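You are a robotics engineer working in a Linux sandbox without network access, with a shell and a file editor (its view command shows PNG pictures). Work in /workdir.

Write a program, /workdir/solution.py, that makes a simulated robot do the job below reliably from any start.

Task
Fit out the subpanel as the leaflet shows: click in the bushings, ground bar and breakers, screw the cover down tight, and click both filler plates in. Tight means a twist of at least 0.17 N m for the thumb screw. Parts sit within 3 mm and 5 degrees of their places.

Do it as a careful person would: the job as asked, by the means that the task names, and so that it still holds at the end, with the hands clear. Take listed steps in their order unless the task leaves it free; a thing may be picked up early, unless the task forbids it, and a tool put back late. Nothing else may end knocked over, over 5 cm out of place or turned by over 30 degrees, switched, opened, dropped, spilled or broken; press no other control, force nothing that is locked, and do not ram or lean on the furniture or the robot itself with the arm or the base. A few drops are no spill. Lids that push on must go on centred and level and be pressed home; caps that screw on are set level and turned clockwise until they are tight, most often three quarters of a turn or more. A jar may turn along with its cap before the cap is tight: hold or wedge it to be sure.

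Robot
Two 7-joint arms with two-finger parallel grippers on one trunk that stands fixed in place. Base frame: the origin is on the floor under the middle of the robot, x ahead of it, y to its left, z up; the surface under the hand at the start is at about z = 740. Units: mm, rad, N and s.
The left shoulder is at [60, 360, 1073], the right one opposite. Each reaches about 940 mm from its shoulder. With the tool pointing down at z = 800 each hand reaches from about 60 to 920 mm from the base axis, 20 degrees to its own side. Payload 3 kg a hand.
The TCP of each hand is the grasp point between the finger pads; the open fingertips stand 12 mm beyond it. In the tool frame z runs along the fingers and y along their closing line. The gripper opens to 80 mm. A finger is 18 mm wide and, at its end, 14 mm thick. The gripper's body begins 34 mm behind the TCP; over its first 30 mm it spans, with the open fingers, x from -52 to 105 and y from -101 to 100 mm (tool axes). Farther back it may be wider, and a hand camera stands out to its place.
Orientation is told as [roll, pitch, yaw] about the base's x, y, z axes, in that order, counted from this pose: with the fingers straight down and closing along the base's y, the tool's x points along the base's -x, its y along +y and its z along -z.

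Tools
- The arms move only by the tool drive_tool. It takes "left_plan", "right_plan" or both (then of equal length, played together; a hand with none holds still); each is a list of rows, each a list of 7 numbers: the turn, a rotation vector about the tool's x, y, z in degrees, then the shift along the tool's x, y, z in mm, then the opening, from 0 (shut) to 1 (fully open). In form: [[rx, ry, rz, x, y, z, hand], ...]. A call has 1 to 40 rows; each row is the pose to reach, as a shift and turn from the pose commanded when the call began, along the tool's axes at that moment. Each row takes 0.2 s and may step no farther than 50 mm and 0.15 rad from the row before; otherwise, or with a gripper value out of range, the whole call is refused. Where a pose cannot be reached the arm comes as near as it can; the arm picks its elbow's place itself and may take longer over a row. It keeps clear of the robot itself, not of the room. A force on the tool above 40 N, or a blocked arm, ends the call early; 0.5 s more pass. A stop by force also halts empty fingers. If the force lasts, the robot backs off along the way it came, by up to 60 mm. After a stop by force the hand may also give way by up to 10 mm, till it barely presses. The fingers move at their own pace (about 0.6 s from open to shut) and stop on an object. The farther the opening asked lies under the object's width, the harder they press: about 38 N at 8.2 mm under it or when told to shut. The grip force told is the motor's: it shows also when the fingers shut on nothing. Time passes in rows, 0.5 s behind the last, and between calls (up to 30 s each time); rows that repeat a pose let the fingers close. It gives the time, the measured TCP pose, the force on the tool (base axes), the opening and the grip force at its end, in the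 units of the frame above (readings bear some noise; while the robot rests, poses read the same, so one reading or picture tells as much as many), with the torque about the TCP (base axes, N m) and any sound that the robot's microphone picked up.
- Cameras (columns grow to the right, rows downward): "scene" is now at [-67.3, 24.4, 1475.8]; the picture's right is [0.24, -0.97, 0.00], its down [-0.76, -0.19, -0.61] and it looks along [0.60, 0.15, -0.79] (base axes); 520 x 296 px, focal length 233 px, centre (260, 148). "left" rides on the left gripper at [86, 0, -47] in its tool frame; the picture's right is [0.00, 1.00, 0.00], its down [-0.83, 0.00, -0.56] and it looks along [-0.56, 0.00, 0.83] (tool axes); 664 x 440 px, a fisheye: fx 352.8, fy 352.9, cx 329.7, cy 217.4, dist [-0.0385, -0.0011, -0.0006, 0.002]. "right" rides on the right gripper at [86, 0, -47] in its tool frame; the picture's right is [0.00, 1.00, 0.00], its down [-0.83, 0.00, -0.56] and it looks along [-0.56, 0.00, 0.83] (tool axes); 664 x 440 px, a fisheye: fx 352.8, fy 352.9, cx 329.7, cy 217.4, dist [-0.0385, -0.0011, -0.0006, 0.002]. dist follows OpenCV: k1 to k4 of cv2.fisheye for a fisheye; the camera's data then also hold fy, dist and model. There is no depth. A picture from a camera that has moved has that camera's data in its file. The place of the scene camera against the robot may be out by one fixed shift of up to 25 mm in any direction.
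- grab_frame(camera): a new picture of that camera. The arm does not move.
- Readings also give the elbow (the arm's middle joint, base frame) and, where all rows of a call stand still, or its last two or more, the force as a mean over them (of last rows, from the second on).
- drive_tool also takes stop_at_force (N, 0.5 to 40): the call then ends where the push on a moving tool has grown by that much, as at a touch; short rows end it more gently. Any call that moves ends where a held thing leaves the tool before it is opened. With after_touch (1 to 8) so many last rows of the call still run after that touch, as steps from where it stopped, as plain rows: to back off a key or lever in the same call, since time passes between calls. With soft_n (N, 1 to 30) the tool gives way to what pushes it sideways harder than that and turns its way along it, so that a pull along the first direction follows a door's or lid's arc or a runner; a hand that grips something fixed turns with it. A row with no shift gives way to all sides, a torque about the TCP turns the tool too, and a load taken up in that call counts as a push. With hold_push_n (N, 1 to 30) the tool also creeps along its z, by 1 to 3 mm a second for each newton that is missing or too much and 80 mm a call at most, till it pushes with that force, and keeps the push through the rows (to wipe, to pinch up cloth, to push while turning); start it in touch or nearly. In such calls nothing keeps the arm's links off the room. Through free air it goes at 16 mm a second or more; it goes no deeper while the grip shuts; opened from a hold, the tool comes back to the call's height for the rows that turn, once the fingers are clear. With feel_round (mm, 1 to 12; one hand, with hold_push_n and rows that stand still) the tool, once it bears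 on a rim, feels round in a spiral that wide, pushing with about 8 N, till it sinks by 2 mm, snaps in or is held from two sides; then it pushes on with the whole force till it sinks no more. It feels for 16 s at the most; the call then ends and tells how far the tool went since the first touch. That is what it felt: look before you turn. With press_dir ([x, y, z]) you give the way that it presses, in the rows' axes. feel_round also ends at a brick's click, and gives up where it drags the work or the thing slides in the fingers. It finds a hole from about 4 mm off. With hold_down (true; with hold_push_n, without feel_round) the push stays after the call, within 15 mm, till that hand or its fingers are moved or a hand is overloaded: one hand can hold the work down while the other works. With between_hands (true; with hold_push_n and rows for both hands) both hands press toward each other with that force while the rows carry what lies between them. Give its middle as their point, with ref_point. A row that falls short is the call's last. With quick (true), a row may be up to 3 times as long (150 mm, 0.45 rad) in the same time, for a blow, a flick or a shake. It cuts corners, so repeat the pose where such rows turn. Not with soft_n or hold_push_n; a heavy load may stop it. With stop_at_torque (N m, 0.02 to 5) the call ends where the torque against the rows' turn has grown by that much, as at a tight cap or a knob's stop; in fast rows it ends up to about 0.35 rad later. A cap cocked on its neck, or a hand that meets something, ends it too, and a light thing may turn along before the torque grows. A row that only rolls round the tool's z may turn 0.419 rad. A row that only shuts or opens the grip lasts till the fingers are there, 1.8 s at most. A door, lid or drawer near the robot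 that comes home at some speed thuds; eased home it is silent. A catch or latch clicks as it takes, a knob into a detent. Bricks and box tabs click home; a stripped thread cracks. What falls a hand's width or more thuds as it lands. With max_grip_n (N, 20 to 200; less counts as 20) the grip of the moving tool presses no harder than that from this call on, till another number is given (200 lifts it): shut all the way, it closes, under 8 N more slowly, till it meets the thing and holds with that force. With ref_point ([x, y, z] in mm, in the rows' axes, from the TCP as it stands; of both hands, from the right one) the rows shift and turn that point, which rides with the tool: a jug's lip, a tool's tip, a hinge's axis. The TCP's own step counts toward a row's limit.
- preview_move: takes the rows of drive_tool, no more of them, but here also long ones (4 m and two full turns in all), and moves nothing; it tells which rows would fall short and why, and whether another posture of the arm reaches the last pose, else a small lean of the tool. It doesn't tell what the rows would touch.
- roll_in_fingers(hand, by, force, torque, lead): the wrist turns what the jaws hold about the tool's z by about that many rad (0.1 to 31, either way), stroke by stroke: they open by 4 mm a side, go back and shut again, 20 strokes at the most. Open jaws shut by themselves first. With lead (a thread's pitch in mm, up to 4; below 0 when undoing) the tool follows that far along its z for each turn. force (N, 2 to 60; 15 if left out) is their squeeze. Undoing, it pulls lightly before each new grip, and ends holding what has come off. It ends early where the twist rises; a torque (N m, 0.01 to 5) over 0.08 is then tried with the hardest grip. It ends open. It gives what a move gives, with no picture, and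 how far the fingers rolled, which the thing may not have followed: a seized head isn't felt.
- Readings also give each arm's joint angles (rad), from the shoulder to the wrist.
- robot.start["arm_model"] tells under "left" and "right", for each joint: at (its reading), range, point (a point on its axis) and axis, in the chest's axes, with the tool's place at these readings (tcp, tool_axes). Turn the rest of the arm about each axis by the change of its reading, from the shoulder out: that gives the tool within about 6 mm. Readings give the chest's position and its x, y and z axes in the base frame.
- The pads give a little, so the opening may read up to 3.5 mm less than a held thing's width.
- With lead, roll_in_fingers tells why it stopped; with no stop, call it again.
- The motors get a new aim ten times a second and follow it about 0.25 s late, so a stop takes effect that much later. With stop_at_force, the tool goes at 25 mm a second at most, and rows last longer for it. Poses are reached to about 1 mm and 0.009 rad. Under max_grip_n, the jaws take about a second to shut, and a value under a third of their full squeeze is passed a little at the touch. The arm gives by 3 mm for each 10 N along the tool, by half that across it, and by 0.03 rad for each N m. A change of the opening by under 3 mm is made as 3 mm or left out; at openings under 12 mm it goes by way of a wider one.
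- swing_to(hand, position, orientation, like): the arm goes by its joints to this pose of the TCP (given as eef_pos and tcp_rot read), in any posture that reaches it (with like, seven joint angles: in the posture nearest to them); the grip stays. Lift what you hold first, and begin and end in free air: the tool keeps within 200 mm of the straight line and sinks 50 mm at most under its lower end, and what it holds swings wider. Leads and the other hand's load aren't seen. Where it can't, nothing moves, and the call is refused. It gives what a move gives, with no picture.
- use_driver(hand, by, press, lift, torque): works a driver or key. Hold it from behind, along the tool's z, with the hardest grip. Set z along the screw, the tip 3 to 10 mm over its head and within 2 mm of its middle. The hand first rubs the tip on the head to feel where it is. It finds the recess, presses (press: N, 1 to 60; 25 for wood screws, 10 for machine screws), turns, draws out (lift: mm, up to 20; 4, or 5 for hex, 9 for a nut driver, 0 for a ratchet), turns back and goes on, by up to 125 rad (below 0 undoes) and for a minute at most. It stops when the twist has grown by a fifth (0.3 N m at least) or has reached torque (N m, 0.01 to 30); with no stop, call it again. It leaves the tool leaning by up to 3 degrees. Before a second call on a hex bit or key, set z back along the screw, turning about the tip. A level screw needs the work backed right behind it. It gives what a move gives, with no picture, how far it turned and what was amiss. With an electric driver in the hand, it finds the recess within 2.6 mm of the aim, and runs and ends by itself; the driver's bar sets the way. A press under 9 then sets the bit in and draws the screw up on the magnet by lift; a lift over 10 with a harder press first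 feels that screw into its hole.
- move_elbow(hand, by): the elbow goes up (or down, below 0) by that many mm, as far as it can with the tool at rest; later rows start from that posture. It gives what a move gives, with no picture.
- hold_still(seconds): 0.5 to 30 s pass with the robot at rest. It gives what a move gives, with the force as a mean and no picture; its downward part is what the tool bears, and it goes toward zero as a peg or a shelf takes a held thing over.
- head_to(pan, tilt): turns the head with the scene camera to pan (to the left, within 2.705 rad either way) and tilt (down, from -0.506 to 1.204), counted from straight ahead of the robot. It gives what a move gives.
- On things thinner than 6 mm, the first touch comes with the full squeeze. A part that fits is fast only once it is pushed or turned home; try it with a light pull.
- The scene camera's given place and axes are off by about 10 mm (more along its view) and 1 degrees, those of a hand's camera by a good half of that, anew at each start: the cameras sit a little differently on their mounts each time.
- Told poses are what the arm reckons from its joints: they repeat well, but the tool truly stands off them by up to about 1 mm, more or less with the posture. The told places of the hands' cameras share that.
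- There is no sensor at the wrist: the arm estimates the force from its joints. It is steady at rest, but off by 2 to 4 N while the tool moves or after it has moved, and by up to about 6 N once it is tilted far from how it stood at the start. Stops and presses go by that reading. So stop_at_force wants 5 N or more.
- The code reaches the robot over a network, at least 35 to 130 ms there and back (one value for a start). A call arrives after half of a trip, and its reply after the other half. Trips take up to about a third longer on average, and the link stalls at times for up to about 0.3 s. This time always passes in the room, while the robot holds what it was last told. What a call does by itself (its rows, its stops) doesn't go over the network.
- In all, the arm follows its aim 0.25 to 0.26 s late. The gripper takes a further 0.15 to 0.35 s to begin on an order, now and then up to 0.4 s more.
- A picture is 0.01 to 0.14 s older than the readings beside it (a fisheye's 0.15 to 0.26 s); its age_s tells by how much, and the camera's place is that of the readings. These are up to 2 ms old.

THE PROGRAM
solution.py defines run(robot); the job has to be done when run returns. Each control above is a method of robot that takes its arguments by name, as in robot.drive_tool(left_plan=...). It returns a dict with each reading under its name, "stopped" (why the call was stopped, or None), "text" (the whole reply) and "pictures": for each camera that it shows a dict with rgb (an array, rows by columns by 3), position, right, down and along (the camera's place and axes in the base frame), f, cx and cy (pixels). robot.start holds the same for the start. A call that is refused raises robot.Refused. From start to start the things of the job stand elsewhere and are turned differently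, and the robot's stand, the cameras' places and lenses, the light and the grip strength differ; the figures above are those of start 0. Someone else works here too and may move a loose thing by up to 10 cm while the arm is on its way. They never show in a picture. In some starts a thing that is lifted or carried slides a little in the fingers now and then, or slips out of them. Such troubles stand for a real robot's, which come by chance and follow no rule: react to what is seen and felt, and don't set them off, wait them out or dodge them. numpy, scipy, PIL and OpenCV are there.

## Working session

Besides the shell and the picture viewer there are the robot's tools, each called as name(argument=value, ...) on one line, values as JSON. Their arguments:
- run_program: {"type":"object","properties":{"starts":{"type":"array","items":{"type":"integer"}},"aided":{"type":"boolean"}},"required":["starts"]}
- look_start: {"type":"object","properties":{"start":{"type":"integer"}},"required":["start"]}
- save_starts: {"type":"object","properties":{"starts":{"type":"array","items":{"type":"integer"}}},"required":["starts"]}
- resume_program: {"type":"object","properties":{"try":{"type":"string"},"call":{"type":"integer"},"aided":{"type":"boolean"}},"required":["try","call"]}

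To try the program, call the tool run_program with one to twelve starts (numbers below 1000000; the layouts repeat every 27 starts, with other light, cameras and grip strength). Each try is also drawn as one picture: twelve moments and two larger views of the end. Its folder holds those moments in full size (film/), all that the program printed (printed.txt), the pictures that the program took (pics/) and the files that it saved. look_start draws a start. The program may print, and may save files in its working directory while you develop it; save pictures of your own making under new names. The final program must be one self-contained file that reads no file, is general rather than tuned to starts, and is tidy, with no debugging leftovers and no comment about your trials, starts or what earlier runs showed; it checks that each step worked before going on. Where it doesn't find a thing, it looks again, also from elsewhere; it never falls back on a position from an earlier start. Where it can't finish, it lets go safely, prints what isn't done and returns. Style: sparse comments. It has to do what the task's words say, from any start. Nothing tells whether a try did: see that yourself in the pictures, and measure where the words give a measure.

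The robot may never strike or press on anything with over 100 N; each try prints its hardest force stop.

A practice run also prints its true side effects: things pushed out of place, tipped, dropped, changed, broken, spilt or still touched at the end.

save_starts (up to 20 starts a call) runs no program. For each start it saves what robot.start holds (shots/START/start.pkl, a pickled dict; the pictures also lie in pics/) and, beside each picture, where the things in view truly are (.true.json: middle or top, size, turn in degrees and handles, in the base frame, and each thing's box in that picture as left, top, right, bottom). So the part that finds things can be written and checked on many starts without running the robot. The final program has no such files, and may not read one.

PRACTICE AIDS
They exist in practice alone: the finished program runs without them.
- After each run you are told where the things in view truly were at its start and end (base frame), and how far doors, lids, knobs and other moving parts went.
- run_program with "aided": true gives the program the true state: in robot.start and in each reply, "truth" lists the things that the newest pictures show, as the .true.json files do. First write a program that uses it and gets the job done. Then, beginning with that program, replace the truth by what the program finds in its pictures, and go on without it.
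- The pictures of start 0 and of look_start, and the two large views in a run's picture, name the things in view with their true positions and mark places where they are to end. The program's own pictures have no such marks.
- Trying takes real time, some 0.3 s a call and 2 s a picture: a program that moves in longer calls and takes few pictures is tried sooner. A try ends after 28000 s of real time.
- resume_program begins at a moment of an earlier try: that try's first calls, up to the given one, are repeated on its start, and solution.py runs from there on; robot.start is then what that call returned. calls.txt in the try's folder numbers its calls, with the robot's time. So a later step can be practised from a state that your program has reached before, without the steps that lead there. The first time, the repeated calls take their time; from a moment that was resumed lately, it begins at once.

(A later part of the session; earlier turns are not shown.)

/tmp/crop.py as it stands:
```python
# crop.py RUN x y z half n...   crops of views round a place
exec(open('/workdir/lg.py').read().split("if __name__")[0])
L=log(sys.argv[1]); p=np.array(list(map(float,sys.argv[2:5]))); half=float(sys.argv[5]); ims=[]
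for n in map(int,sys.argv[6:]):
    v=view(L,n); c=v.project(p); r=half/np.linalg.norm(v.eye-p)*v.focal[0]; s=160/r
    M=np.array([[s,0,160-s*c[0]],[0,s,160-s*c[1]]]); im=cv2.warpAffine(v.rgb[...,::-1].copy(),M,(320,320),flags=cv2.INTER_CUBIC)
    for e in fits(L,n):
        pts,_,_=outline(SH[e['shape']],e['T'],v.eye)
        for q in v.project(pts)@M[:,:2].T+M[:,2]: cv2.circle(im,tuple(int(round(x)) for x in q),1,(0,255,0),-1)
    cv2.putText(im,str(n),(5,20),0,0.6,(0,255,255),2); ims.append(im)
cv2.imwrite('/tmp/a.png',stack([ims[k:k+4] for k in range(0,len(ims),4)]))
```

```bash
cd /workdir && cat src/e_scene.py && export OMP_NUM_THREADS=1 && python /tmp/crop.py 046_start160 656 32 762 70 38 39 40 41 42 65 66 67 188 189 190 221
```

```text
# ---------------------------------------------------------------- the scene

class Relief:
    """Heights above the table, over a grid."""

    def __init__(self, grid, heights=None):
        self.grid = grid
        self.heights = np.zeros(grid.shape, np.float32) if heights is None else heights.astype(np.float32)

    def add(self, solids, T):
        for solid in solids:
            corners = (apply(T, solid.corners)[:, :2] - self.grid.low) / self.grid.cell
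            low = np.clip(np.floor(corners.min(0)).astype(int), 0, self.grid.shape)
            high = np.clip(np.ceil(corners.max(0)).astype(int) + 1, 0, self.grid.shape)
            window = np.s_[low[0]:high[0], low[1]:high[1]]
            xy = np.moveaxis(np.mgrid[window], 0, -1) * self.grid.cell + self.grid.low
            enter, leave = solid.span(apply(inv(T), np.insert(xy, 2, TABLE_Z, axis=2)), T[2, :3])
            self.heights[window] = np.maximum(self.heights[window], np.where(enter < leave, leave, 0))
        return self

    def with_things(self, things):
        for thing in things:
            self.add([s for s in thing.shape.body if s.look != "hole"], thing.T)
        return self

    def on(self, grid):
        rows, columns = (np.rint(np.arange(n) * grid.cell / self.grid.cell).astype(int).clip(0, m - 1)
                         for n, m in zip(grid.shape, self.grid.shape))
        return Relief(grid, self.heights[np.ix_(rows, columns)])

    def widened(self, margin, rise=0.7):
        n = 2 * int(np.ceil(margin / self.grid.cell)) + 1
        disc = np.hypot(*(np.indices((n, n)) - n // 2)) <= n / 2
        heights = np.where(self.heights > 0, self.heights + rise * margin, 0).astype(np.float32)
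        return Relief(self.grid, cv2.dilate(heights, disc.astype(np.uint8)))

    def clearance(self, points):
        """How far the lowest of each set of points stands above the relief."""
        return (points[..., 2] - TABLE_Z - self.grid.read(self.heights, points)).min(-1)

    def under(self, poses, points):
        """The clearance of the points in each of many poses."""
        parts = np.array_split(poses, len(poses) * len(points) // 200000 + 1)
        return np.concatenate([self.clearance(apply(part, points)) for part in parts])


FINE, TABLE, COARSE = (Grid((190, -760), (1100, 860), cell) for cell in (1, 2, 4))
HOLDER = slab(101, 18, (0, 20))


def find_holder(views):
    """The wooden screw holder, which differs from the table only in being lighter."""
    grid = Grid(TABLE.low, (1000, 640), 4)
    _, light = votes(views, grid.points(TABLE_Z + 20),
                     lambda view: (view.valid, view.looks["table"] & (view.image.sum(2) > 420)))
    cells = Grid((-120, -120), (120, 120), grid.cell).points(10)
    best, found = 0.45, None
    for yaw in np.arange(0, 180, 3) * DEG:
        depth = HOLDER.depth(apply(turn(Z, -yaw), cells))
        inside, rim = depth < 0, (depth > 3) & (depth < 14)
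        scores = cv2.filter2D(light.astype(np.float32), -1, np.float32(inside / inside.sum() - rim / rim.sum()))
        if scores.max() > best:
            best = scores.max()
            found = shift(*grid.place(*np.unravel_index(scores.argmax(), scores.shape)), TABLE_Z) @ turn(Z, yaw)
    return found


class Scene:
    """What stands where: the box, the loose things, those already fitted, and other obstacles."""

    def __init__(self):
        self.box, self.loose, self.fitted, self.suspects = None, [], [], []
        self.fixed = Relief(TABLE, np.clip(2 * (TABLE.points(0)[..., 0] - 790), 75, 280))
        self.open = np.ones(TABLE.shape, bool)

    @property
    def things(self):
        return [self.box] * bool(self.box) + self.fitted + self.loose

    def find_large(self, views):
        """Finds the box and the cover, and takes whatever else hides much of the table as an obstacle."""
        grid = Grid((230, -560), (950, 850), 5)
        found = detect(views, grid, [BOX, COVER], [], np.ones(grid.shape, bool))
        box, cover = (max((t for t in found if t.shape is shape), key=lambda t: t.share, default=None)
                      for shape in (BOX, COVER))
        if not box or not cover:
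            return False
        self.box, self.loose = box, [cover]
        taken = taken_by([cover], views)
        box.T = max((box.T, box.T @ turn(Z, np.pi)), key=lambda T: fit(BOX, T, views_of(taken, box), reaches=(2,))[1])
        polish(box, views, [cover])
        _, bare, dark = votes(views, TABLE.points(TABLE_Z),
                              lambda view: (view.valid, view.looks["table"], view.looks["dark"]))
        hidden = (bare < 0.3) & (Relief(TABLE).with_things(self.things).heights == 0)
        large = cv2.morphologyEx(np.pad(hidden, 20, mode="edge").astype(np.uint8), cv2.MORPH_OPEN, np.ones((55, 55)))
        large = large[20:-20, 20:-20] > 0
        large |= grow(large, 14) & grow(grow(hidden & (dark < 0.5), -3), 3)
        self.open = ~grow(large, 3) & (np.hypot(*(np.abs(TABLE.points(0)[..., :2]) - (60, 360)).T).T < 930)
        # The leaflet leans back from its front edge; other things at the back are no taller than a carton.
        front = cv2.morphologyEx(large.astype(np.uint8), cv2.MORPH_OPEN, np.ones((1, 150))) > 0
        behind = np.cumsum(large, axis=0) * TABLE.cell
        sloping = (front & (behind < 50)).any(0)
        self.fixed = Relief(TABLE, large * np.clip(2 * behind + 12, np.where(sloping, 0, 95),
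                                                   np.where(sloping, 280, 110)))
        holder = find_holder(views)
        if holder is not None:
            self.fixed.add([HOLDER], holder)
        return True

    def backed(self, views, things, look):
        """The views with the cover, the open box and the breakers as ground for things of a look to stand out from."""
        covered = any(t.shape is COVER for t in self.fitted)
        for ground in things:
            if ground.shape is COVER or ground.shape in (BOX, NARROW, WIDE) and look == "pale" and not covered:
                views = [view.against(ground, things, look) for view in views]
        return views

    def confirm(self, thing, views, aside=False):
        """Fits a thing to new views. Returns whether they bear it out, or None if they hardly show it."""
        others = [t for t in self.things if t is not thing]
        if any(t.bears(thing) for t in others):
            views = self.backed(views, others, thing.shape.look)
        seen_in = views_of(taken_by(others, views), thing)
        if not seen_in:
            return None
        T, share = fit(thing.shape, thing.T, seen_in, reaches=(6, 4, 2.5, 1.5))
        _, new, bare = agreement(thing.shape, T, seen_in)
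        if share < 0.45 or new < (0.45 if share < 0.8 else 0.1) or bare > 0.13:
            return None if aside and bare < 0.1 else False
        thing.T, thing.share = T, max(share, 0.51)
        inspect(thing, seen_in)
        return True

    def find_parts(self, views, centre=None, radius=170):
        """Checks the loose things and looks for those that lack, everywhere or round a place."""
        low, high = np.array((210, -700)), np.array((1010, 700))
        if centre is not None:
            low, high = np.maximum(low, centre[:2] - radius), np.minimum(high, centre[:2] + radius)
        for thing in list(self.loose):
            if np.all((low < thing.middle[:2]) & (thing.middle[:2] < high)):
                aside = centre is not None and np.linalg.norm((thing.middle - centre)[:2]) > 110
                if thing.share <= 0.5 or self.confirm(thing, views, aside) is False:
                    self.loose.remove(thing)
        lacking = self.lacking()
        if COVER.name in lacking:
            grid = Grid(low - 100, high + 150, 5)
            self.loose += detect(views, grid, [COVER], self.things, np.ones(grid.shape, bool))[:1]
        if lacking:
            grid = Grid(low, high, 2)
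            self.loose += detect(views, grid, PARTS, self.things, TABLE.read(self.open, grid.points(0)))
        for name, count in NEEDED.items():
            alike = sorted((t for t in self.things if t.name == name), key=lambda t: (t in self.loose, -t.share))
            for thing in alike[count:]:
                thing.share = min(thing.share, 0.5)
        self.suspects = []
        for shape in PARTS:
            if any(SHAPES[name] is shape for name in self.lacking()):
                self.find_stray(views, Grid(low, high, 3), shape, centre is not None)
        if not self.lacking():
            self.loose = [t for t in self.loose if t.share > 0.5]

    def find_stray(self, views, grid, shape, near):
        """Notes where a part may lie that is not flat on the table; in near views, looks for its pose."""
        sure = [t for t in self.things if t.share > 0.5]
        taken, ground = taken_by(sure, self.backed(views, sure, shape.look)), self.fixed.on(FINE).with_things(sure)
        places = stray_places(taken, grid, shape, TABLE.read(self.open, grid.points(0)), ground)
        self.suspects += places
        stray = near and detect_stray(taken, places, shape, ground)
        if stray:
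            rivals = [t for t in self.loose if t.share <= 0.5 and t.overlaps(stray)]
            if all(t.share < stray.share for t in rivals):
                self.loose = [t for t in self.loose if t not in rivals] + [stray]

    def lacking(self):
        """The names of the parts that are neither fitted nor found."""
        have = collections.Counter(t.name for t in self.things if t.share > 0.5)
        return list((NEEDED - have).elements())

    def doubtful(self, views):
        """Places that want a closer look: poor fits, and table that no view has shown and no thing explains."""
        _, bare = votes(views, TABLE.points(TABLE_Z + 6), lambda view: (view.valid, view.looks["table"]))
        sure = [t for t in self.things if t.share > 0.5]
        explained = Relief(TABLE).with_things(sure).widened(2).heights > 0
        hidden = grow(grow((bare < 0.25) & grow(self.open, -8) & ~explained, -2), 2)
        hidden[:25], hidden[-50:], hidden[:, :60], hidden[:, -90:] = False, False, False, False
        labels, count = ndimage.label(hidden)
        blobs = sorted((TABLE.points(TABLE_Z)[labels == k + 1] for k in range(count)), key=len, reverse=True)
        return [t.middle for t in self.loose if t.share <= 0.5] + [b.mean(0) for b in blobs if len(b) > 25]


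BREAKERS = [("orange", WIDE, (0, 1)), ("green", WIDE, (2, 3)), ("red", NARROW, (4,)), ("yellow", NARROW, (5,)),
            ("blue", NARROW, (6,)), ("red", NARROW, (7,)), ("yellow", NARROW, (8,)), ("blue", NARROW, (9,))]
KIT = ([(f"{colour} {shape.name}", shape) for colour, shape, _ in BREAKERS]
       + [(shape.name, shape) for shape in [BUSHING, SCREW] * 4 + [BAR, COVER] + [FILLER] * 2])
SHAPES, NEEDED = dict(KIT), collections.Counter(name for name, _ in KIT)
```

```bash
cd /workdir && sed -n 1,330p src/c_vision.py
```

```text
# ---------------------------------------------------------------- pictures

CAMERA = pose(Rotation.from_matrix([[0, -0.8272, -0.562], [1, 0, 0], [0, -0.562, 0.8272]]).as_matrix(), (86, 0, -47))


def sample(image, pixels):
    rows = np.asarray(pixels, np.float32).reshape(-1, pixels.shape[-2] if pixels.ndim > 2 else 1, 2)
    values = cv2.remap(image, rows, None, cv2.INTER_LINEAR)
    return values.reshape(pixels.shape[:-1] + image.shape[2:])


def grow(mask, radius):
    disc = cv2.getStructuringElement(cv2.MORPH_ELLIPSE, (2 * abs(radius) + 1,) * 2)
    return (cv2.dilate if radius > 0 else cv2.erode)(mask.astype(np.uint8), disc) > 0


class View:
    """A hand camera's fisheye picture, its place, and which pixels look like what."""

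    def __init__(self, picture, tool, gap, mount, gains=1.0):
        self.rgb = np.asarray(picture["rgb"])
        axes = Rotation.from_matrix(np.c_[picture["right"], picture["down"], picture["along"]])
        self.told = pose(axes.as_matrix(), picture["position"])
        self.focal = np.array([picture["f"], picture["fy"]])
        self.centre = np.array([picture["cx"], picture["cy"]])
        self.dist = np.array(picture["dist"])
        self.tool, self.gap, self.plain = tool, gap, np.False_
        self.mount(mount)
        self.balance(gains)

    def balance(self, gains):
        self.rgb = np.rint(self.rgb * gains).clip(0, 255).astype(np.uint8)
        self.classify()

    def mount(self, correction):
        self.T = self.told @ twist(correction)
        self.eye = self.T[:3, 3]

    def stretch(self, angle):
        k, a2 = self.dist, angle * angle
        return 1 + a2 * (k[0] + a2 * (k[1] + a2 * (k[2] + a2 * k[3])))

    def project(self, points):
        q = (points - self.eye) @ self.T[:3, :3]
        r = np.hypot(q[..., 0], q[..., 1]) + 1e-9
        angle = np.minimum(np.arctan2(r, q[..., 2]), 1.6)
        return q[..., :2] * (angle * self.stretch(angle) / r)[..., None] * self.focal + self.centre

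    def on_plane(self, pixels, z):
        d = (pixels - self.centre) / self.focal
        angle = seen = np.hypot(d[:, 0], d[:, 1]) + 1e-9
        for _ in range(6):
            angle = seen / self.stretch(angle)
        rays = np.c_[d * (np.sin(angle) / seen)[:, None], np.cos(angle)] @ self.T[:3, :3].T
        return self.eye + rays * ((z - self.eye[2]) / rays[:, 2:])

    def cover(self, solids, T):
        """The pixels that the solids take up."""
        mask = np.zeros(self.rgb.shape[:2], np.uint8)
        for solid in solids:
            pixels = self.project(apply(T, np.vstack([solid.corners, solid.edges[::2, 0]])))
            cv2.fillConvexPoly(mask, cv2.convexHull((pixels * 8).astype(np.int32)), 1, shift=3)
        return mask > 0

    def classify(self):
        image = cv2.GaussianBlur(self.rgb.astype(np.float32), (0, 0), 0.7)
        rows, columns = np.indices(image.shape[:2])
        self.valid = np.hypot(columns - self.centre[0], rows - self.centre[1]) < 1.02 * self.focal[0]
        self.valid[:2] = self.valid[-2:] = self.valid[:, :2] = self.valid[:, -2:] = False
        self.valid &= ~grow(self.cover(finger_solids(round(self.gap)), self.tool), 14)
        r, g, b = np.moveaxis(image, 2, 0)
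        total = r + g + b
        warmth = (r - b) / (total + 10)
        yellowness = (2 * g - r - b) / (total + 10)
        brown = self.valid & (warmth > 0.09) & (warmth < 0.3) & (np.abs(yellowness) < 0.07)
        usual, tint, self.level = 0.17, 0.0, 330.0
        if brown.sum() > 3000:
            usual, tint, self.level = (np.median(values[brown]) for values in (warmth, yellowness, total))
        self.brown = self.level / 3 * (1 + np.array([1.55, 0, -1.55]) * usual + np.array([-0.5, 1, -0.5]) * tint)
        warm = warmth > usual - 0.07 + np.clip(0.55 - total / self.level, 0, 0.3) * 0.4
        toggle = (warmth > usual + 0.12) | warm & (yellowness > tint + 0.06) & (total > 0.6 * self.level)
        toggle |= (chroma(image) > 0.3) & ((g > 1.15 * r) | (b > 1.25 * r))
        toggle |= warm & grow(grow(grow(grow(toggle, -1), 1), 5), -5)
        self.looks = {
            "table": warm & ~toggle,
            "bare": grow(warm & ~toggle, -1),
            "brownish": (warmth > usual - 0.08) & ~toggle,
            "toggle": toggle,
            "dark": ~warm & ~toggle & (total < 0.7 * self.level),
            "pale": ~warm & ((total > 0.7 * self.level) & ~toggle | (g > 1.1 * r) & (g > 1.1 * b)),
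            "grey": ~warm,
        }
        for mask in self.looks.values():
            mask &= self.valid
        self.image = image * (330 / self.level)

    def against(self, ground, things, look):
        """A copy in which the plain parts of a thing that others may lie on pass for table."""
        body = ground.shape.body
        level = apply(ground.T, body[0].corners)[:, 2].max()
        details = self.cover([s for s in body if s.look != "plain" and (s.look != "pale" or look == "pale")], ground.T)
        for thing in things:
            if thing is not ground and (thing.middle - self.eye) @ self.T[:3, 2] > 30:
                details |= self.cover([s for s in thing.shape.solids
                                       if apply(thing.T, s.corners)[:, 2].max() > level], thing.T)
        plain = self.cover([s for s in body if s.look == "plain"], ground.T) & ~grow(details, 2) & self.valid
        if plain.sum() < 500:
            return self
        total = self.image.sum(2)
        usual = np.median(total[plain])
        weight = (usual + 160 - total) / 120 if look == "pale" else (total / usual - 0.42) / 0.35
        metal = grow(np.hypot(*np.gradient(total)) > 0.05 * usual, 1) & ~grow(grow(total < 0.5 * usual, -2), 6)
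        weight = (weight.clip(0, 1) * plain * ~self.looks["toggle"] * ~(metal & (look == "dark")))[..., None]
        view = copy.copy(self)
        view.rgb = self.rgb + weight * (self.brown - self.rgb)
        view.plain = self.plain | plain
        view.classify()
        return view


def white_balance(views):
    """Gains for red, green and blue that give the table, which fills most of the views, its usual brown."""
    colours = np.log(np.vstack([view.image[view.valid][::50] for view in views]) + 1)
    colours -= colours[:, 1:2]
    table = np.median(colours, axis=0)
    for spread in (0.2, 0.1, 0.1):
        table = np.median(colours[np.linalg.norm(colours - table, axis=1) < spread], axis=0)
    return np.exp((0.24, 0, -0.29) - table)


class Grid:
    """Square cells over a part of the table."""

    def __init__(self, low, high, cell):
        self.low, self.cell = np.asarray(low, float)[:2], cell
        self.shape = tuple(np.ceil((np.asarray(high)[:2] - self.low) / cell).astype(int) + 1)

    @functools.lru_cache(8)
    def points(self, z):
        xy = np.moveaxis(np.indices(self.shape), 0, -1) * self.cell + self.low
        return np.dstack([xy, np.full(self.shape, z)])

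    def place(self, i, j):
        return self.low + self.cell * np.array([i, j])

    def read(self, values, points):
        index = np.rint((points[..., :2] - self.low) / self.cell).astype(int)
        return values[np.clip(index[..., 0], 0, self.shape[0] - 1), np.clip(index[..., 1], 0, self.shape[1] - 1)]


def peak(scores):
    """The best score's place, to a fraction of a cell, or None if it lies on the border."""
    i, j = np.unravel_index(scores.argmax(), scores.shape)
    if min(i, j) == 0 or i == scores.shape[0] - 1 or j == scores.shape[1] - 1:
        return None
    lines = scores[i - 1:i + 2, j], scores[i, j - 1:j + 2]
    return np.array([i, j]) + [0.5 * (a - c) / (a - 2 * b + c - 1e-9) for a, b, c in lines]


def match_table(views, grid, reach, half=16):
    """Patches of the table's grain that two views share: rows of both views' numbers and pixels."""
    grain, clear = [], []
    for view in views:
        pixels = view.project(grid.points(TABLE_Z))
        grey = np.log(sample(view.image, pixels).sum(2) + 10)
        grain.append(cv2.GaussianBlur(grey, (0, 0), 1.0) - cv2.GaussianBlur(grey, (0, 0), 4.5))
        bare = sample(view.looks["table"].astype(np.float32), pixels) > 0.5
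        bare &= np.linalg.norm(grid.points(TABLE_Z)[..., :2] - view.eye[:2], axis=2) < 1.3 * (view.eye[2] - TABLE_Z)
        clear.append(grow(bare & (np.abs(grain[-1]) < 0.08), -half - 7))
    rows, edge = [], half + reach
    for a, b in itertools.combinations(range(len(views)), 2):
        shared = (clear[a] & clear[b])[edge:-edge:half, edge:-edge:half]
        for i, j in np.argwhere(shared) * half + edge:
            scores = cv2.matchTemplate(grain[b][i - edge:i + edge + 1, j - edge:j + edge + 1],
                                       grain[a][i - half:i + half + 1, j - half:j + half + 1], cv2.TM_CCOEFF_NORMED)
            found = peak(scores)
            if found is not None and scores.max() > 0.7:
                here, there = grid.place(i, j), grid.place(*(found - reach + (i, j)))
                rows.append([a, b, *views[a].project(np.r_[here, TABLE_Z]), *views[b].project(np.r_[there, TABLE_Z])])
    return np.array(rows).reshape(-1, 6)


def calibrate(views, grid):
    """How the camera really sits on its hand, from the table's grain in overlapping views."""
    correction = np.zeros(6)
    for reach in (24, 8, 5):
        rows = match_table(views, grid, reach)

        def misfit(guess):
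            ends = np.zeros((2, len(rows), 3))
            for k, view in enumerate(views):
                view.mount(guess)
                for side in (0, 1):
                    mine = rows[:, side] == k
                    ends[side, mine] = view.on_plane(rows[mine, 2 + 2 * side:4 + 2 * side], TABLE_Z)
            return np.r_[(ends[0] - ends[1])[:, :2].ravel(), guess / [0.02, 0.02, 0.02, 10, 10, 10]]

        correction = least_squares(misfit, correction, loss="cauchy", f_scale=reach / 10, x_scale="jac").x
        for view in views:
            view.mount(correction)
    return correction


# ---------------------------------------------------------------- fitting shapes to pictures

def hidden_by(solids, eye, points):
    """Which points lie behind the solids as seen from the eye."""
    hidden = np.zeros(len(points), bool)
    for solid in solids:
        enter, leave = solid.span(eye, points - eye)
        hidden |= enter < np.minimum(leave, 1)
    return hidden


def outline(shape, T, eye):
    """Points on a shape's outline and on its marks as seen from the eye, the directions across them,
    and which of them are marks."""
    eye = apply(inv(T), eye)
    solids = shape.shown(T)
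    p, tangent = shape.marks.transpose(1, 0, 2)
    seen = unit(eye - p)[:, 2] > 0.35
    if shape is BOX:
        rim = p + (eye - p) * ((69 - p[:, 2]) / (eye[2] - p[:, 2]))[:, None]
        seen &= (np.abs(rim[:, :2]) < (155, 95)).all(1)
    points, across = [p[seen]], [unit(np.cross(tangent, p - eye))[seen]]
    for solid in solids:
        if solid.look != shape.look:
            continue
        p, tangent, n, m = solid.edges.transpose(1, 0, 2)
        rim = ((p - eye) * n).sum(1) * ((p - eye) * m).sum(1) < 0
        p, out = p[rim], unit(np.cross(tangent[rim], p[rim] - eye))
        out *= np.sign((out * (n + m)[rim]).sum(1))[:, None]
        bare = ~hidden_by([s for s in solids if s is not solid], eye, eye + 2 * (p + 0.7 * out - eye))
        points.append(p[bare])
        across.append(out[bare])
    points = np.vstack(points)
    return apply(T, points), np.vstack(across) @ T[:3, :3].T, np.arange(len(points)) < seen.sum()


def toward_table(shape):
    """The change of colour from a shape to the table."""
    return np.array([1, 0, -1]) - 0.12 * (shape.look == "pale")


def find_edges(shape, T, view, reach, taken):
    """For each point of the outline: the point, the direction across, how far that way the picture has
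    the edge (nan if it has none), the size of a pixel there, and whether anything is in the way."""
    points, across, mark = outline(shape, T, view.eye)
    if len(points):
        seen = (sample(view.valid.view(np.uint8), view.project(points)) > 0) & (~mark | (reach <= 4))
        points, across, mark = points[seen], across[seen], mark[seen] | (shape is BAR)
    if not len(points):
        return np.zeros((0, 9))
    pixel = np.linalg.norm(points - view.eye, axis=1) / view.focal[0]
    count = int(reach / (0.5 * pixel.mean())) + 8
    offsets = 0.5 * pixel[:, None] * np.arange(-count, count + 1)
    pixels = view.project(points[:, None] + offsets[..., None] * across[:, None])
    change = np.gradient(ndimage.gaussian_filter1d(sample(view.image, pixels), 1.0, axis=1), axis=1)
    rise = np.where(mark[:, None], np.linalg.norm(change, axis=2) / 3, change @ toward_table(shape))
    table = sample(view.looks["brownish"].view(np.uint8), pixels) > 0
    inside = sample(view.looks["grey"].view(np.uint8), pixels) > 0
    covered = sample(taken[view].view(np.uint8), pixels)[:, count] > 0
    crest = np.zeros(rise.shape, bool)
    crest[:, 5:-5] = ((rise[:, 5:-5] >= rise[:, 4:-6]) & (rise[:, 5:-5] > rise[:, 6:-4])
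                      & (mark[:, None] | table[:, 10:] & inside[:, :-10]))
    merit = rise * crest / (1 + (offsets / (reach + pixel[:, None])) ** 2)
    k, rows = np.clip(merit.argmax(1), 1, 2 * count - 1), np.arange(len(points))
    a, b, c = rise[rows, k - 1], rise[rows, k], rise[rows, k + 1]
    found = offsets[rows, k] + 0.25 * pixel * (a - c) / np.minimum(a - 2 * b + c, -1e-6)
    return np.c_[points, across, np.where(crest[rows, k] & (b > 1.0) & ~covered, found, np.nan), pixel, covered]


PLANAR, FREE = np.eye(6)[:, 2:5], np.eye(6)


def fit(shape, T, taken, freedom=PLANAR, reaches=(6, 3, 1.5)):
    """Moves a shape till its outline lies on the edges in the views, which map to the pixels that other
    things take up. Returns the pose and the share of the outline that then lies on an edge."""
    share = 0.0
    for reach in reaches:
        rows = np.vstack([np.zeros((0, 9))] + [find_edges(shape, T, view, reach, taken) for view in taken])
        good = rows[np.isfinite(rows[:, 6])]
        if len(good) < 8:
            return T, 0.0
        middle, gap, pixel = apply(T, shape.middle), good[:, 6], good[:, 7]
        A = np.c_[np.cross(good[:, :3] - middle, good[:, 3:6]), good[:, 3:6]] @ freedom
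        steady = freedom.T @ np.diag([shape.radius ** 2] * 3 + [1] * 3) @ freedom * (8 if shape.round else 1)
        A, steady = np.c_[A, pixel], np.pad(steady * 0.3, (0, 1)) + np.diag([0] * len(steady) + [30])
        step = np.zeros(A.shape[1])
        for scale in (1, 0.7, 0.5, 0.35, 0.35):
            weight = 1 / (1 + ((gap - A @ step) / (scale * max(reach * 0.6, 1.2))) ** 2) ** 2 / (0.3 + pixel) ** 2
            step = np.linalg.solve(A.T @ (A * weight[:, None]) + steady, A.T @ (weight * gap))
        T = about(middle, twist(freedom @ step[:-1])) @ T
        share = np.sum(np.abs(gap - A @ step) < 0.5 + 0.7 * pixel) / np.sum(1 - 0.8 * rows[:, 8])
    return T, share


def agreement(shape, T, taken):
    """How much of the views a shape explains that nothing else does (mm² a view), which share
    of its pixels that is, and which share shows bare table."""
    sums = np.zeros(4)
    solids = shape.shown(T)
    main = [s for s in solids if s.look == shape.look]
    for view, other in taken.items():
        eye = apply(inv(T), view.eye)
        masks = {shape.look: view.cover(main, T)}
        for solid in solids:
            if solid.look != shape.look:
                mask = view.cover([solid], T)
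                if solid.look != "hole" and hidden_by(main, eye, solid.corners).mean() > 0.7:
                    mask &= ~masks[shape.look]
                masks[shape.look] &= ~mask
                masks[solid.look] = mask | masks.get(solid.look, False)
        area = (np.linalg.norm(eye - shape.middle) / view.focal[0]) ** 2
        for look, mask in masks.items():
            if look != "hole":
                at = np.flatnonzero(mask & view.valid)
                free = ~other.flat[at]
                stress = 3 if look == "toggle" else 1
                sums += area * stress * np.array([len(at), free.sum(), (view.looks[look].flat[at] & free).sum(),
                                                  (view.looks["bare"].flat[at] & free).sum()])
    whole, free, new, bare = sums
    free = 0.75 * free + 0.25 * whole + 1e-6
    return (new - 2 * bare) / max(len(taken), 1), new / free, bare / free


def taken_by(things, views):
    """For each view, the pixels that the things take up."""
```

```bash
cd /workdir && sed -n 330,610p src/c_vision.py
```

```text
    """For each view, the pixels that the things take up."""
    taken = {view: np.zeros(view.valid.shape, bool) for view in views}
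    for view, thing in itertools.product(views, things):
        way = thing.middle - view.eye
        if way @ view.T[:3, 2] > 0.2 * np.linalg.norm(way):
            taken[view] |= view.cover(thing.shape.solids, thing.T)
    return {view: grow(mask, 2) & ~view.plain for view, mask in taken.items()}


def views_of(taken, thing, most=7):
    """The nearest of the views that look down on a thing and have much of it clear."""
    points, merit = apply(thing.T, thing.shape.skin[::5]), {}
    for view, other in taken.items():
        way = view.eye - thing.middle
        if np.hypot(*way[:2]) < 1.5 * way[2]:
            clear = sample((view.valid & ~other).view(np.uint8), view.project(points)).mean()
            if clear > 0.3:
                merit[view] = clear / np.linalg.norm(way)
    return {view: taken[view] for view in sorted(merit, key=merit.get, reverse=True)[:most]}


def badge_score(shape, T, taken):
    """How strongly the views show the badge's colour where this pose puts it, and on how much ground."""
    points, facing, measure = shape.badge
    total = weights = 1e-9
    for view, other in taken.items():
        eye, pixels = apply(inv(T), view.eye), view.project(apply(T, points))
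        weight = (sample((view.valid & ~other).view(np.uint8), pixels) > 0) * (300 / np.linalg.norm(eye)) ** 2
        weight *= ~hidden_by([s for s in shape.solids if s.look != "grey"], eye, points)
        if facing is not None:
            weight *= np.clip(unit(eye - points) @ facing - 0.15, 0, 1)
        total, weights = total + weight @ measure(sample(view.image, pixels)), weights + weight.sum()
    return total / weights, weights / len(points)


def toggle_colour(thing, views):
    """The name of a breaker's toggle colour, or None if too little of it shows."""
    toggle = [s for s in thing.shape.solids if s.look == "toggle"]
    pixels = np.vstack([view.image[view.cover(toggle, thing.T) & grow(view.looks["toggle"], -1)] for view in views])
    if len(pixels) < 8:
        return None
    r, g, b = np.median(pixels / pixels.sum(1, keepdims=True), axis=0)
    if b > max(r, g):
        return "blue"
    if g > 1.15 * r:
        return "green"
    if thing.shape is WIDE:
        return "orange"
    return "red" if g - b < 0.35 * (r - b) else "yellow"


def inspect(thing, taken):
    """Settles what an outline leaves open: which way round a thing lies, and a breaker's colour."""
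    shape = thing.shape
    if shape.round and abs(thing.T[2, 2]) < 0.9:
        thing.T = thing.T @ turn(Z, -np.arctan2(thing.T[2, 0], thing.T[2, 1]))
    foot = apply(thing.T, shape.corners)[:, 2].min()
    for flip in shape.flips:
        other = shape.settled(thing.T @ flip, foot)
        if abs(other[2, 3] - (thing.T @ flip)[2, 3]) < 2.5:
            (now, ground), (then, other_ground) = (badge_score(shape, T, taken) for T in (thing.T, other))
            if other_ground > 0.05 and then > (now + 0.02 if ground > 0.05 else 0.2):
                thing.T = other
            elif ground > 0.05 > other_ground and now < 0.05 and shape is BAR:
                thing.T = other
    if shape in (NARROW, WIDE):
        thing.colour = toggle_colour(thing, taken) or thing.colour


# ---------------------------------------------------------------- finding things

def votes(views, points, masks):
    """For points in space: the weight of the views that show them (first mask), and the share with each
    further mask set."""
    sums = 0
    for view in views:
        way = view.eye - points
        steep = np.hypot(way[..., 0], way[..., 1]) < 1.5 * way[..., 2]
        layers = np.dstack(masks(view)).astype(np.float32)
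        weight = steep * 300 / np.linalg.norm(way, axis=-1)
        sums = sums + sample(layers * layers[..., :1], view.project(points)) * weight[..., None]
    return sums[..., 0], *np.moveaxis(sums[..., 1:] / (sums[..., :1] + 0.2), -1, 0)


LEVELS = {"dark": (4, 13, 25, 45), "grey": (4, 13, 25, 45), "pale": (5, 9.5, 13.5, 21)}


@functools.lru_cache(None)
def templates(shape, cell):
    """For each way of resting: the poses at the origin, their sections at the levels, and the same with a rim."""
    n = int(shape.radius / cell) + 4
    cells = np.stack([Grid((-n * cell,) * 2, (n * cell,) * 2, cell).points(z) for z in LEVELS[shape.look]], axis=2)
    sets = []
    for rest in shape.rests:
        points = apply(inv(rest), cells)
        depth = shape.depth(points)
        inside = (depth < 0).astype(np.float32)
        for solid in shape.solids:
            if solid.look in ("toggle", "hole"):
                inside[solid.depth(points) < 0.5] = 0
        rimmed = inside - np.float32(0.25) * ((depth > 0.7 * cell) & (depth < 2.2 * cell))
        yaws = np.arange(0, 360, 360 if shape.round and abs(rest[2, 2]) > 0.9 else 10 if shape.radius < 55 else 5)
        warps = [cv2.getRotationMatrix2D((n, n), float(yaw), 1) for yaw in yaws]
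        sets.append(([turn(Z, yaw * DEG) @ rest for yaw in yaws],
                     *([cv2.warpAffine(layers, M, (2 * n + 1,) * 2) for M in warps] for layers in (inside, rimmed))))
    return n, sets


def candidates(shape, evidence, grid, window):
    """Resting poses, within a window of the grid, in which the shape fills what the views leave uncarved."""
    n, sets = templates(shape, grid.cell)
    rows, columns = window
    crop = np.pad(evidence, ((n, n), (n, n), (0, 0)))[rows.start:rows.stop + 2 * n, columns.start:columns.stop + 2 * n]
    found = []
    for poses, insides, rimmed in sets:
        volume = insides[0].sum()
        if evidence[window].clip(0).sum() < 0.3 * volume:
            continue
        scores = np.array([cv2.matchTemplate(crop, kernel, cv2.TM_CCORR) for kernel in rimmed])
        least = (0.2 if shape is BAR else 0.4) * volume
        tops = (scores == ndimage.maximum_filter(scores, (5, 7, 7), mode="wrap")) & (scores > least)
        for k, i, j in np.argwhere(tops):
            if (crop[i:i + 2 * n + 1, j:j + 2 * n + 1] * insides[k]).sum() > 0.4 * least:
                T = shift(*grid.place(rows.start + i, columns.start + j), TABLE_Z) @ poses[k]
                found.append((scores[k, i, j], Thing(shape, T)))
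    return found


def detect(views, grid, shapes, known, allowed):
    """The things of these shapes that rest on the grid's part of the table, besides the known ones."""
    taken = taken_by(known, views)
    options, things = [], []
    for look in sorted({shape.look for shape in shapes}):
        layers = []
        for z in LEVELS[look]:
            _, bare, alike = votes(views, grid.points(TABLE_Z + z),
                                   lambda view: (view.valid & ~taken[view], view.looks["table"], view.looks[look]))
            carved = (1.5 if look == "pale" else 3) * np.clip(2.5 * bare - 0.15, 0, 1)
            layers.append(np.minimum(1, 2.2 * alike) * allowed - carved)
        evidence = np.dstack(layers).astype(np.float32)
        blobs = ndimage.label(grow(grow(evidence[..., :3].max(2) > 0.45, -1), 4))[0]
        for window, shape in itertools.product(ndimage.find_objects(blobs), shapes):
            options += candidates(shape, evidence, grid, window) if shape.look == look else []
    options.sort(key=lambda option: -option[0])

    def accept(thing):
        if agreement(thing.shape, thing.T, views_of(taken, thing))[1] > 0.45:
            if not any(thing.overlaps(other) for other in known + things):
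                things.append(thing)
                for view, mask in taken_by([thing], views).items():
                    taken[view] |= mask
                options[:] = [c for c in options if thing.depth(c[1].middle) > 0]

    doubtful = []
    while options:
        top, first = options[0]
        rivals = [c for c in options if c[0] > 0.45 * top
                  and np.linalg.norm((c[1].middle - first.middle)[:2]) < 0.6 * first.shape.radius][:16]
        options[:] = [c for c in options if c not in rivals]
        seen_in, merits = views_of(taken, first), {}
        for _, thing in rivals if len(seen_in) > 1 else ():
            if agreement(thing.shape, thing.T, dict(list(seen_in.items())[:3]))[1] < 0.3:
                continue
            thing.T, thing.share = fit(thing.shape, thing.T, seen_in, reaches=(2.5 * grid.cell, 1.5 * grid.cell, 1.5))
            gain, new, bare = agreement(thing.shape, thing.T, seen_in)
            if thing.share > 0.33 and new > 0.45 and bare < 0.17 and grid.read(allowed, thing.middle):
                if not any(thing.overlaps(other) for other in known + things):
                    merits[thing] = gain * thing.share ** 1.5
        if merits and max(merits, key=merits.get).share > 0.5:
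            accept(max(merits, key=merits.get))
        else:
            doubtful += merits
    for thing in sorted(doubtful, key=lambda t: -t.share - t.shape.radius / 300):
        accept(thing)
    for thing in things:
        polish(thing, views, known + things)
    return things


def stray_poses(shape, taken, centre, ground):
    """Poses at any tilt in which a shape, lying on the ground's relief, fills what the views leave unexplained."""
    random, clues = np.random.default_rng(0), []
    edges = random.permutation(np.vstack([s.edges[:, 0] for s in shape.solids if s.look not in ("hole", "grey")]))[:160]
    toggle = [np.vstack([s.skin(6), shape.badge[0]]) for s in shape.solids if s.look == "toggle"]
    for view, other in taken.items():
        size = np.linalg.norm(view.eye - centre) / view.focal[0]
        slopes = np.gradient(cv2.GaussianBlur(view.image @ toward_table(shape), (0, 0), 1.2))
        rim = cv2.Canny(*(np.int16(100 * slope) for slope in slopes[::-1]), 120, 240, L2gradient=True) > 0
        rim &= grow(view.looks[shape.look], 2) & view.valid & ~other & ~grow(view.looks["toggle"], 5)
        for mask, points, count in ((rim, edges, 30),
                                    *((grow(view.looks["toggle"] & ~other, -1), t, 10) for t in toggle)):
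            pixels = np.argwhere(mask)[:, ::-1]
            pixels = pixels[np.linalg.norm(pixels - view.project(centre), axis=1) * size < 1.4 * shape.radius + 10]
            clues += [(view, size, points, random.permutation(pixels)[:count])] * (len(pixels) > 5)
    if len(clues) < 3:
        return []
    beyond = {view: ndimage.distance_transform_edt(view.looks["bare"]).astype(np.float32) for view in taken}
    limit = 0.3 * shape.radius
    telling = shape.corners * ((0, 0, 1) if shape.round else 1)

    def rate(poses):
        poses[:, 2, 3] -= ground.clearance(apply(poses, np.vstack([shape.corners, edges])))
        cost = 0
        for view, size, points, pixels in clues:
            drawn = view.project(apply(poses, points))
            missed = np.abs(flat(drawn)[:, :, None] - flat(pixels)).min(1)
            cost += (missed * size).clip(0, limit).sum(1) / 30
            if points is edges:
                cost += 4 * (sample(beyond[view], drawn) * size).clip(0, limit).mean(1)
        return cost

    poses = np.array([shift(centre + random.normal(0, 0.2 * shape.radius, 3)) @ pose(R) @ shift(-shape.middle)
                      for R in Rotation.random(1500, rng=random).as_matrix()])
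    for scale, count in zip((1, 0.8, 0.6, 0.4, 0.3, 0.2, 0), (60, 40, 25, 16, 12, 10, 8)):
        best = []
        for T in poses[np.argsort(rate(poses))]:
            if len(best) < count and all(np.abs(apply(T - U, telling)).max() > limit * (1 + 2 * shape.round)
                                         for U in best):
                best.append(T)
        poses = np.array([about(apply(T, shape.middle), twist(step)) @ T for T in best for step in scale * np.vstack(
            [np.zeros(6), random.normal(0, [0.25] * 3 + [0.2 * shape.radius] * 3, (600 // count, 6))])])
    return best


def stray_places(taken, grid, shape, allowed, ground):
    """Up to two places on the ground's relief where the views show a shape's look, and no thing explains it."""
    floor = ndimage.gaussian_filter(ground.grid.read(ground.heights, grid.points(0)), 1.5)
    points = grid.points(TABLE_Z) + (floor + min(0.4 * shape.radius, 15))[..., None] * Z
    _, bare, alike = votes(taken, points,
                           lambda view: (view.valid, view.looks["table"], view.looks[shape.look] & ~taken[view]))
    evidence, places = ndimage.gaussian_filter((alike - bare).clip(0) * allowed, 0.3 * shape.radius / grid.cell), []
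    while len(places) < 2 and evidence.max() > 0.06:
        places.append(points[np.unravel_index(evidence.argmax(), grid.shape)])
        evidence[np.linalg.norm((points - places[-1])[..., :2], axis=2) < 1.5 * shape.radius] = 0
    return places


def laid_flat(shape, T, ground):
    """The pose nearest to this one in which a shape rests level on the ground's relief."""
    ups = np.vstack([(rest @ shape.alike)[:, 2, :3] for rest in shape.rests]) @ T[:3, :3].T
    T = about(apply(T, shape.middle), pose(Rotation.align_vectors(Z, ups[ups[:, 2].argmax()])[0].as_matrix())) @ T
    return raised(T, -ground.clearance(apply(T, shape.skin)))


def detect_stray(taken, places, shape, ground):
    """A thing of this shape that leans, or lies on something, at one of the places; or None."""
    merits = {}
    for centre in places:
        seen_in = views_of(taken, Thing(shape, shift(centre - shape.middle)))
        for T in stray_poses(shape, seen_in, centre, ground) if len(seen_in) > 2 else ():
            free = fit(shape, T, seen_in, FREE, (5, 4, 3, 2, 1.5))
            level = fit(shape, laid_flat(shape, free[0], ground), seen_in, reaches=(4, 2.5, 1.5))
            for (T, share), favour in ((free, 1), (level, 1.15)):
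                gain, new, bare = agreement(shape, T, seen_in)
                if share > 0.35 and new > 0.5 and bare < 0.1 and ground.clearance(apply(T, shape.skin)) > -8:
                    merits[Thing(shape, T, share=share)] = favour * gain * share ** 1.5
    thing = max(merits, key=merits.get, default=None)
    if thing:
        inspect(thing, views_of(taken, thing))
    return thing


def polish(thing, views, things):
    """Fits a thing again among its neighbours, and lets it lean or stand higher if the views insist."""
    near = [t for t in things if t is not thing and np.linalg.norm(t.middle - thing.middle) < t.shape.radius + 150]
    seen_in = views_of(taken_by(near, views), thing)
    if not seen_in:
        return
    thing.T, thing.share = fit(thing.shape, thing.T, seen_in, reaches=(3, 1.5))
    if thing.shape in PARTS and thing.share < 0.85:
        T, share = fit(thing.shape, thing.T, seen_in, FREE, (5, 4, 3, 2, 1.5))
        moved = apply(T, thing.shape.corners)[:, 2] - apply(thing.T, thing.shape.corners)[:, 2]
        if share > thing.share + 0.12 and moved.max() > 2.5 and moved.min() > -2.5:
            thing.T, thing.share = T, share
    inspect(thing, seen_in)
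```

View /tmp/a.png

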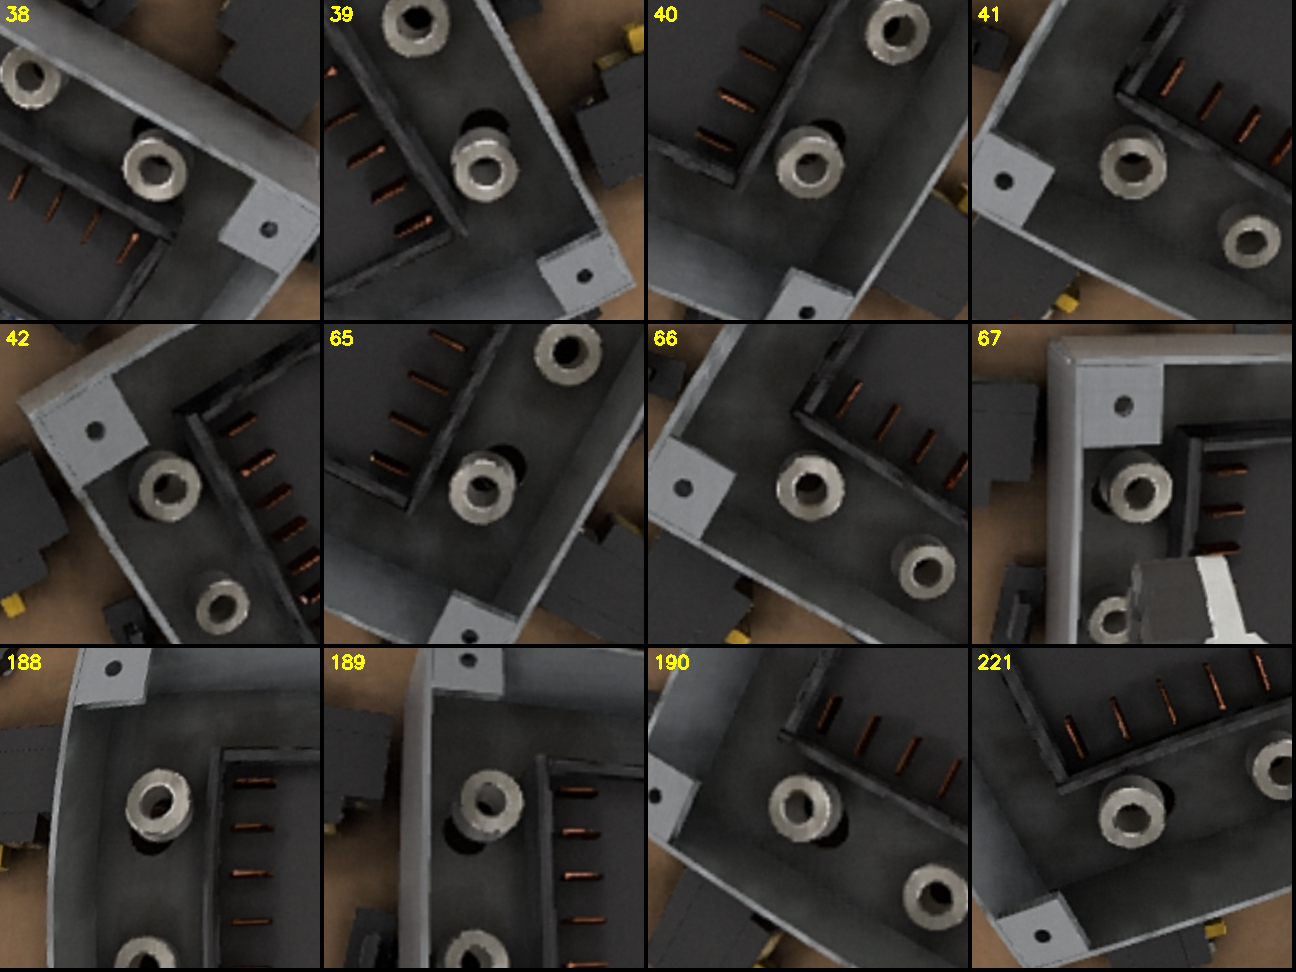

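```bash
cd /workdir && cat /tmp/s3.py; echo ------; cat /tmp/sl.py; echo -----; cat lg.py; echo ----; cat /tmp/p.py | head -30; ls exps; sed -n 80,120p hooks.py
```

```text
exec(open('/tmp/s2.py').read().split("if __name__")[0])
case('039_start127',900,63,67,(723,174,813),(615,-143))
case('030_start19',185,34,38,(695,7,880),(796,-245))
case('030_start19',400,61,65,(695,57,880),(370,8))
------
import glob,re,numpy as np
for f in sorted(glob.glob('/workdir/runs/0[2-9]*/full.txt')):
    ls=open(f).read().splitlines()
    if any('DROP' in l for l in ls): continue
    for i,l in enumerate(ls):
        if 'slipped out' in l:
            prev=[m for m in ls[:i] if m.startswith(('  pick','  install','  put_down','  pass_over'))][-1]
            why=[m for m in ls[max(0,i-3):i] if 'left the tool' in m]
            look=[m for m in ls[i:] if '] look' in m][:1]
            print(f.split('/')[3][:3],f.split('start')[1].split('/')[0],l.split('slipped')[0][4:-1][-12:],'|',prev.split()[0],why[0].split()[1] if why else '','|',re.sub(r'\s+',' ',look[0].split('look')[1])[:-11] if look else '')
-----
exec(open('/tmp/o.py').read())
def log(t):
    f=glob.glob(f'/workdir/runs/{t}*/log.pkl')[0]; L=pickle.load(open(f,'rb')); L[0]['dir']=f[:-8]; return L
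def view(L,n):
    e=[e for e in L if e['kind']=='view' and e['n']==n][0]; T=e['told']
    fs=sorted(glob.glob(L[0]['dir']+'/pics/*.png'),key=lambda f:int(os.path.basename(f).split('_')[0]))[3:]
    return View(dict(rgb=cv2.imdecode(e['png'],1) if 'png' in e else cv2.imread(fs[n-1])[...,::-1],right=T[:3,0],down=T[:3,1],along=T[:3,2],position=T[:3,3],f=e['focal'][0],fy=e['focal'][1],cx=e['centre'][0],cy=e['centre'][1],dist=e['dist']),e['tool'],e['gap'],e['mount'],e.get('gains',1.0))
def fits(L,n): return [e for e in L if e['kind']=='fit' and e['n']==n]
def mk(p): return Thing(SH[p[0]],p[1],p[2],p[3])
def picview(run,name,gap=50):
    import json
    j=json.load(open(f'/workdir/runs/{run}/pics/{name}.json')); j['rgb']=cv2.imread(f'/workdir/runs/{run}/pics/{name}.png')[...,::-1].copy()
    T=pose(Rotation.from_matrix(np.c_[j['right'],j['down'],j['along']]).as_matrix(),j['position'])
    return View(j,T@inv(CAMERA),gap,np.zeros(6))
def classes(v):
    c=np.zeros(v.rgb.shape,np.uint8)
    for k,col in (('table',(60,110,160)),('grey',(150,60,60)),('dark',(70,70,70)),('pale',(255,255,255)),('toggle',(0,0,255))): c[v.looks[k]]=col
    return c[::-1,::-1]
if __name__=='__main__' and len(sys.argv)>2 and sys.argv[0].endswith('lg.py'):
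    L=log(sys.argv[1]); ims=[]
    for n in map(int,sys.argv[2:]):
        v=view(L,n); im=draw(v,[Thing(SH[e['shape']],e['T']) for e in fits(L,n)]); cv2.putText(im,str(n),(5,20),0,0.6,(0,255,255),2); ims.append(im)
    cv2.imwrite('/tmp/a.png',stack([ims[k:k+2] for k in range(0,len(ims),2)]))
----
exec(open('/tmp/o.py').read())
class Fake: pass
def load(s):
    r=Fake(); r.start=pickle.load(open(f'shots/{s%27}/start.pkl','rb')); arms=[Arm(r,'left',Ear()),Arm(r,'right',Ear())]
    sc=Scene(); ts=dets(s); sc.box=[t for t in ts if t.shape is BOX][0]; sc.loose=[t for t in ts if t.shape is not BOX]
    H,sc.open=pickle.load(open(f'/tmp/fix{s}.pkl','rb')); sc.fixed=Relief(TABLE,H)
    return sc,arms
def tilt(T): return int(np.arccos(np.clip(-T[2,2],-1,1))/DEG)
def simulate(s,sc=None,arms=None):
    if sc is None: sc,arms=load(s)
    log=[]; t0=time.time(); n=0
    for group0 in seats():
        group=list(group0); tries=0
        while group:
            tries+=1; res=choose(sc,arms,group)
            if not res: res=choose(sc,arms,group,margin=0.4); log.append('TIGHT')
            if not res or tries>5*len(group0)+8:
                t=[t for t in sc.loose if t.name==group[0].name][0]
                log.append(f'**STUCK {t.name[:12]}{restno(t)}@{t.middle[:2].round().astype(int).tolist()}**'); sc.loose.remove(t); group.pop(); continue
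            t,p,goal=res; pl=Planner(sc,arms,t); arm,hold,w=p.arm,p.hold,p.width; n+=1
            if p.end is not None:
                own=Relief(Grid(t.middle-t.shape.radius-30,t.middle+t.shape.radius+30,1)).with_things([t]); c=flat(t.middle)
                sl=Slide(own,apply(p.T,finger_points(p.opening))[:,2].min()-740,Field(FINE,sc.fixed.on(FINE).with_things([sc.box]).heights>0),c); F=finger_points(p.opening); tips=apply(p.T[None],F[F[:,2]>-12]); tips=np.where(tips[...,2]<740+own.heights.max(),flat(tips),0)
                d=flat(p.end[:3,3]-p.T[:3,3]); rng=np.random.default_rng(n)
                pc,sp,ok=list(itertools.islice(sl.follow(tips,np.array([d/abs(d)]),rng.uniform(.1,1),rng.uniform(.5,1.1)),int(round(abs(d)/8))))[-1]
                log.append(f'PUSH:{t.shape.name.split()[-1][:3]}@{t.middle[:2].round().astype(int).tolist()}{arm.side[0]}{tilt(p.T)}g{p.opening}L{abs(d):.0f}->{(pc-c)[0]:.0f}/{np.angle(sp[0])/DEG:.0f}')
                t.T=planar(pc,sp)[0]@shift(-c.real,-c.imag,0)@t.T; continue
            txt=t.shape.name.split()[-1][:3]+('W' if t.shape is WIDE else '')+f'{restno(t)}{arm.side[0]}{tilt(p.T)}'
            e=apart(p.T@hold@np.eye(4),t.T)[1] if not t.shape.round else np.arccos(np.clip((p.T@hold)[:3,2]@t.T[:3,2],-1,1))
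            if t.shape.symmetry==2: e=min(e,apart(p.T@hold@t.shape.alike[1],t.T)[1])
cov.py
cov2.py
cover.py
drops.py
pop.py
pop2.py
swing.py
tol.py
    print('END call', STATE['calls'], 't', STATE['time'], 'wall', round(time.time() - STATE['t0']), 'caught', job.ear.caught, 'MB', __import__('resource').getrusage(0).ru_maxrss // 1024)
    pickle.dump(LOG, open('log.pkl', 'wb'))

_print = print
def print(*a, **k):
    import io
    b = io.StringIO(); _print(*a, file=b); line = b.getvalue(); open('full.txt', 'a').write(line)
    if not line.startswith(('  ', '==')) or line.startswith('  File'): _print(f'{STATE["calls"]}', line, end='')
```

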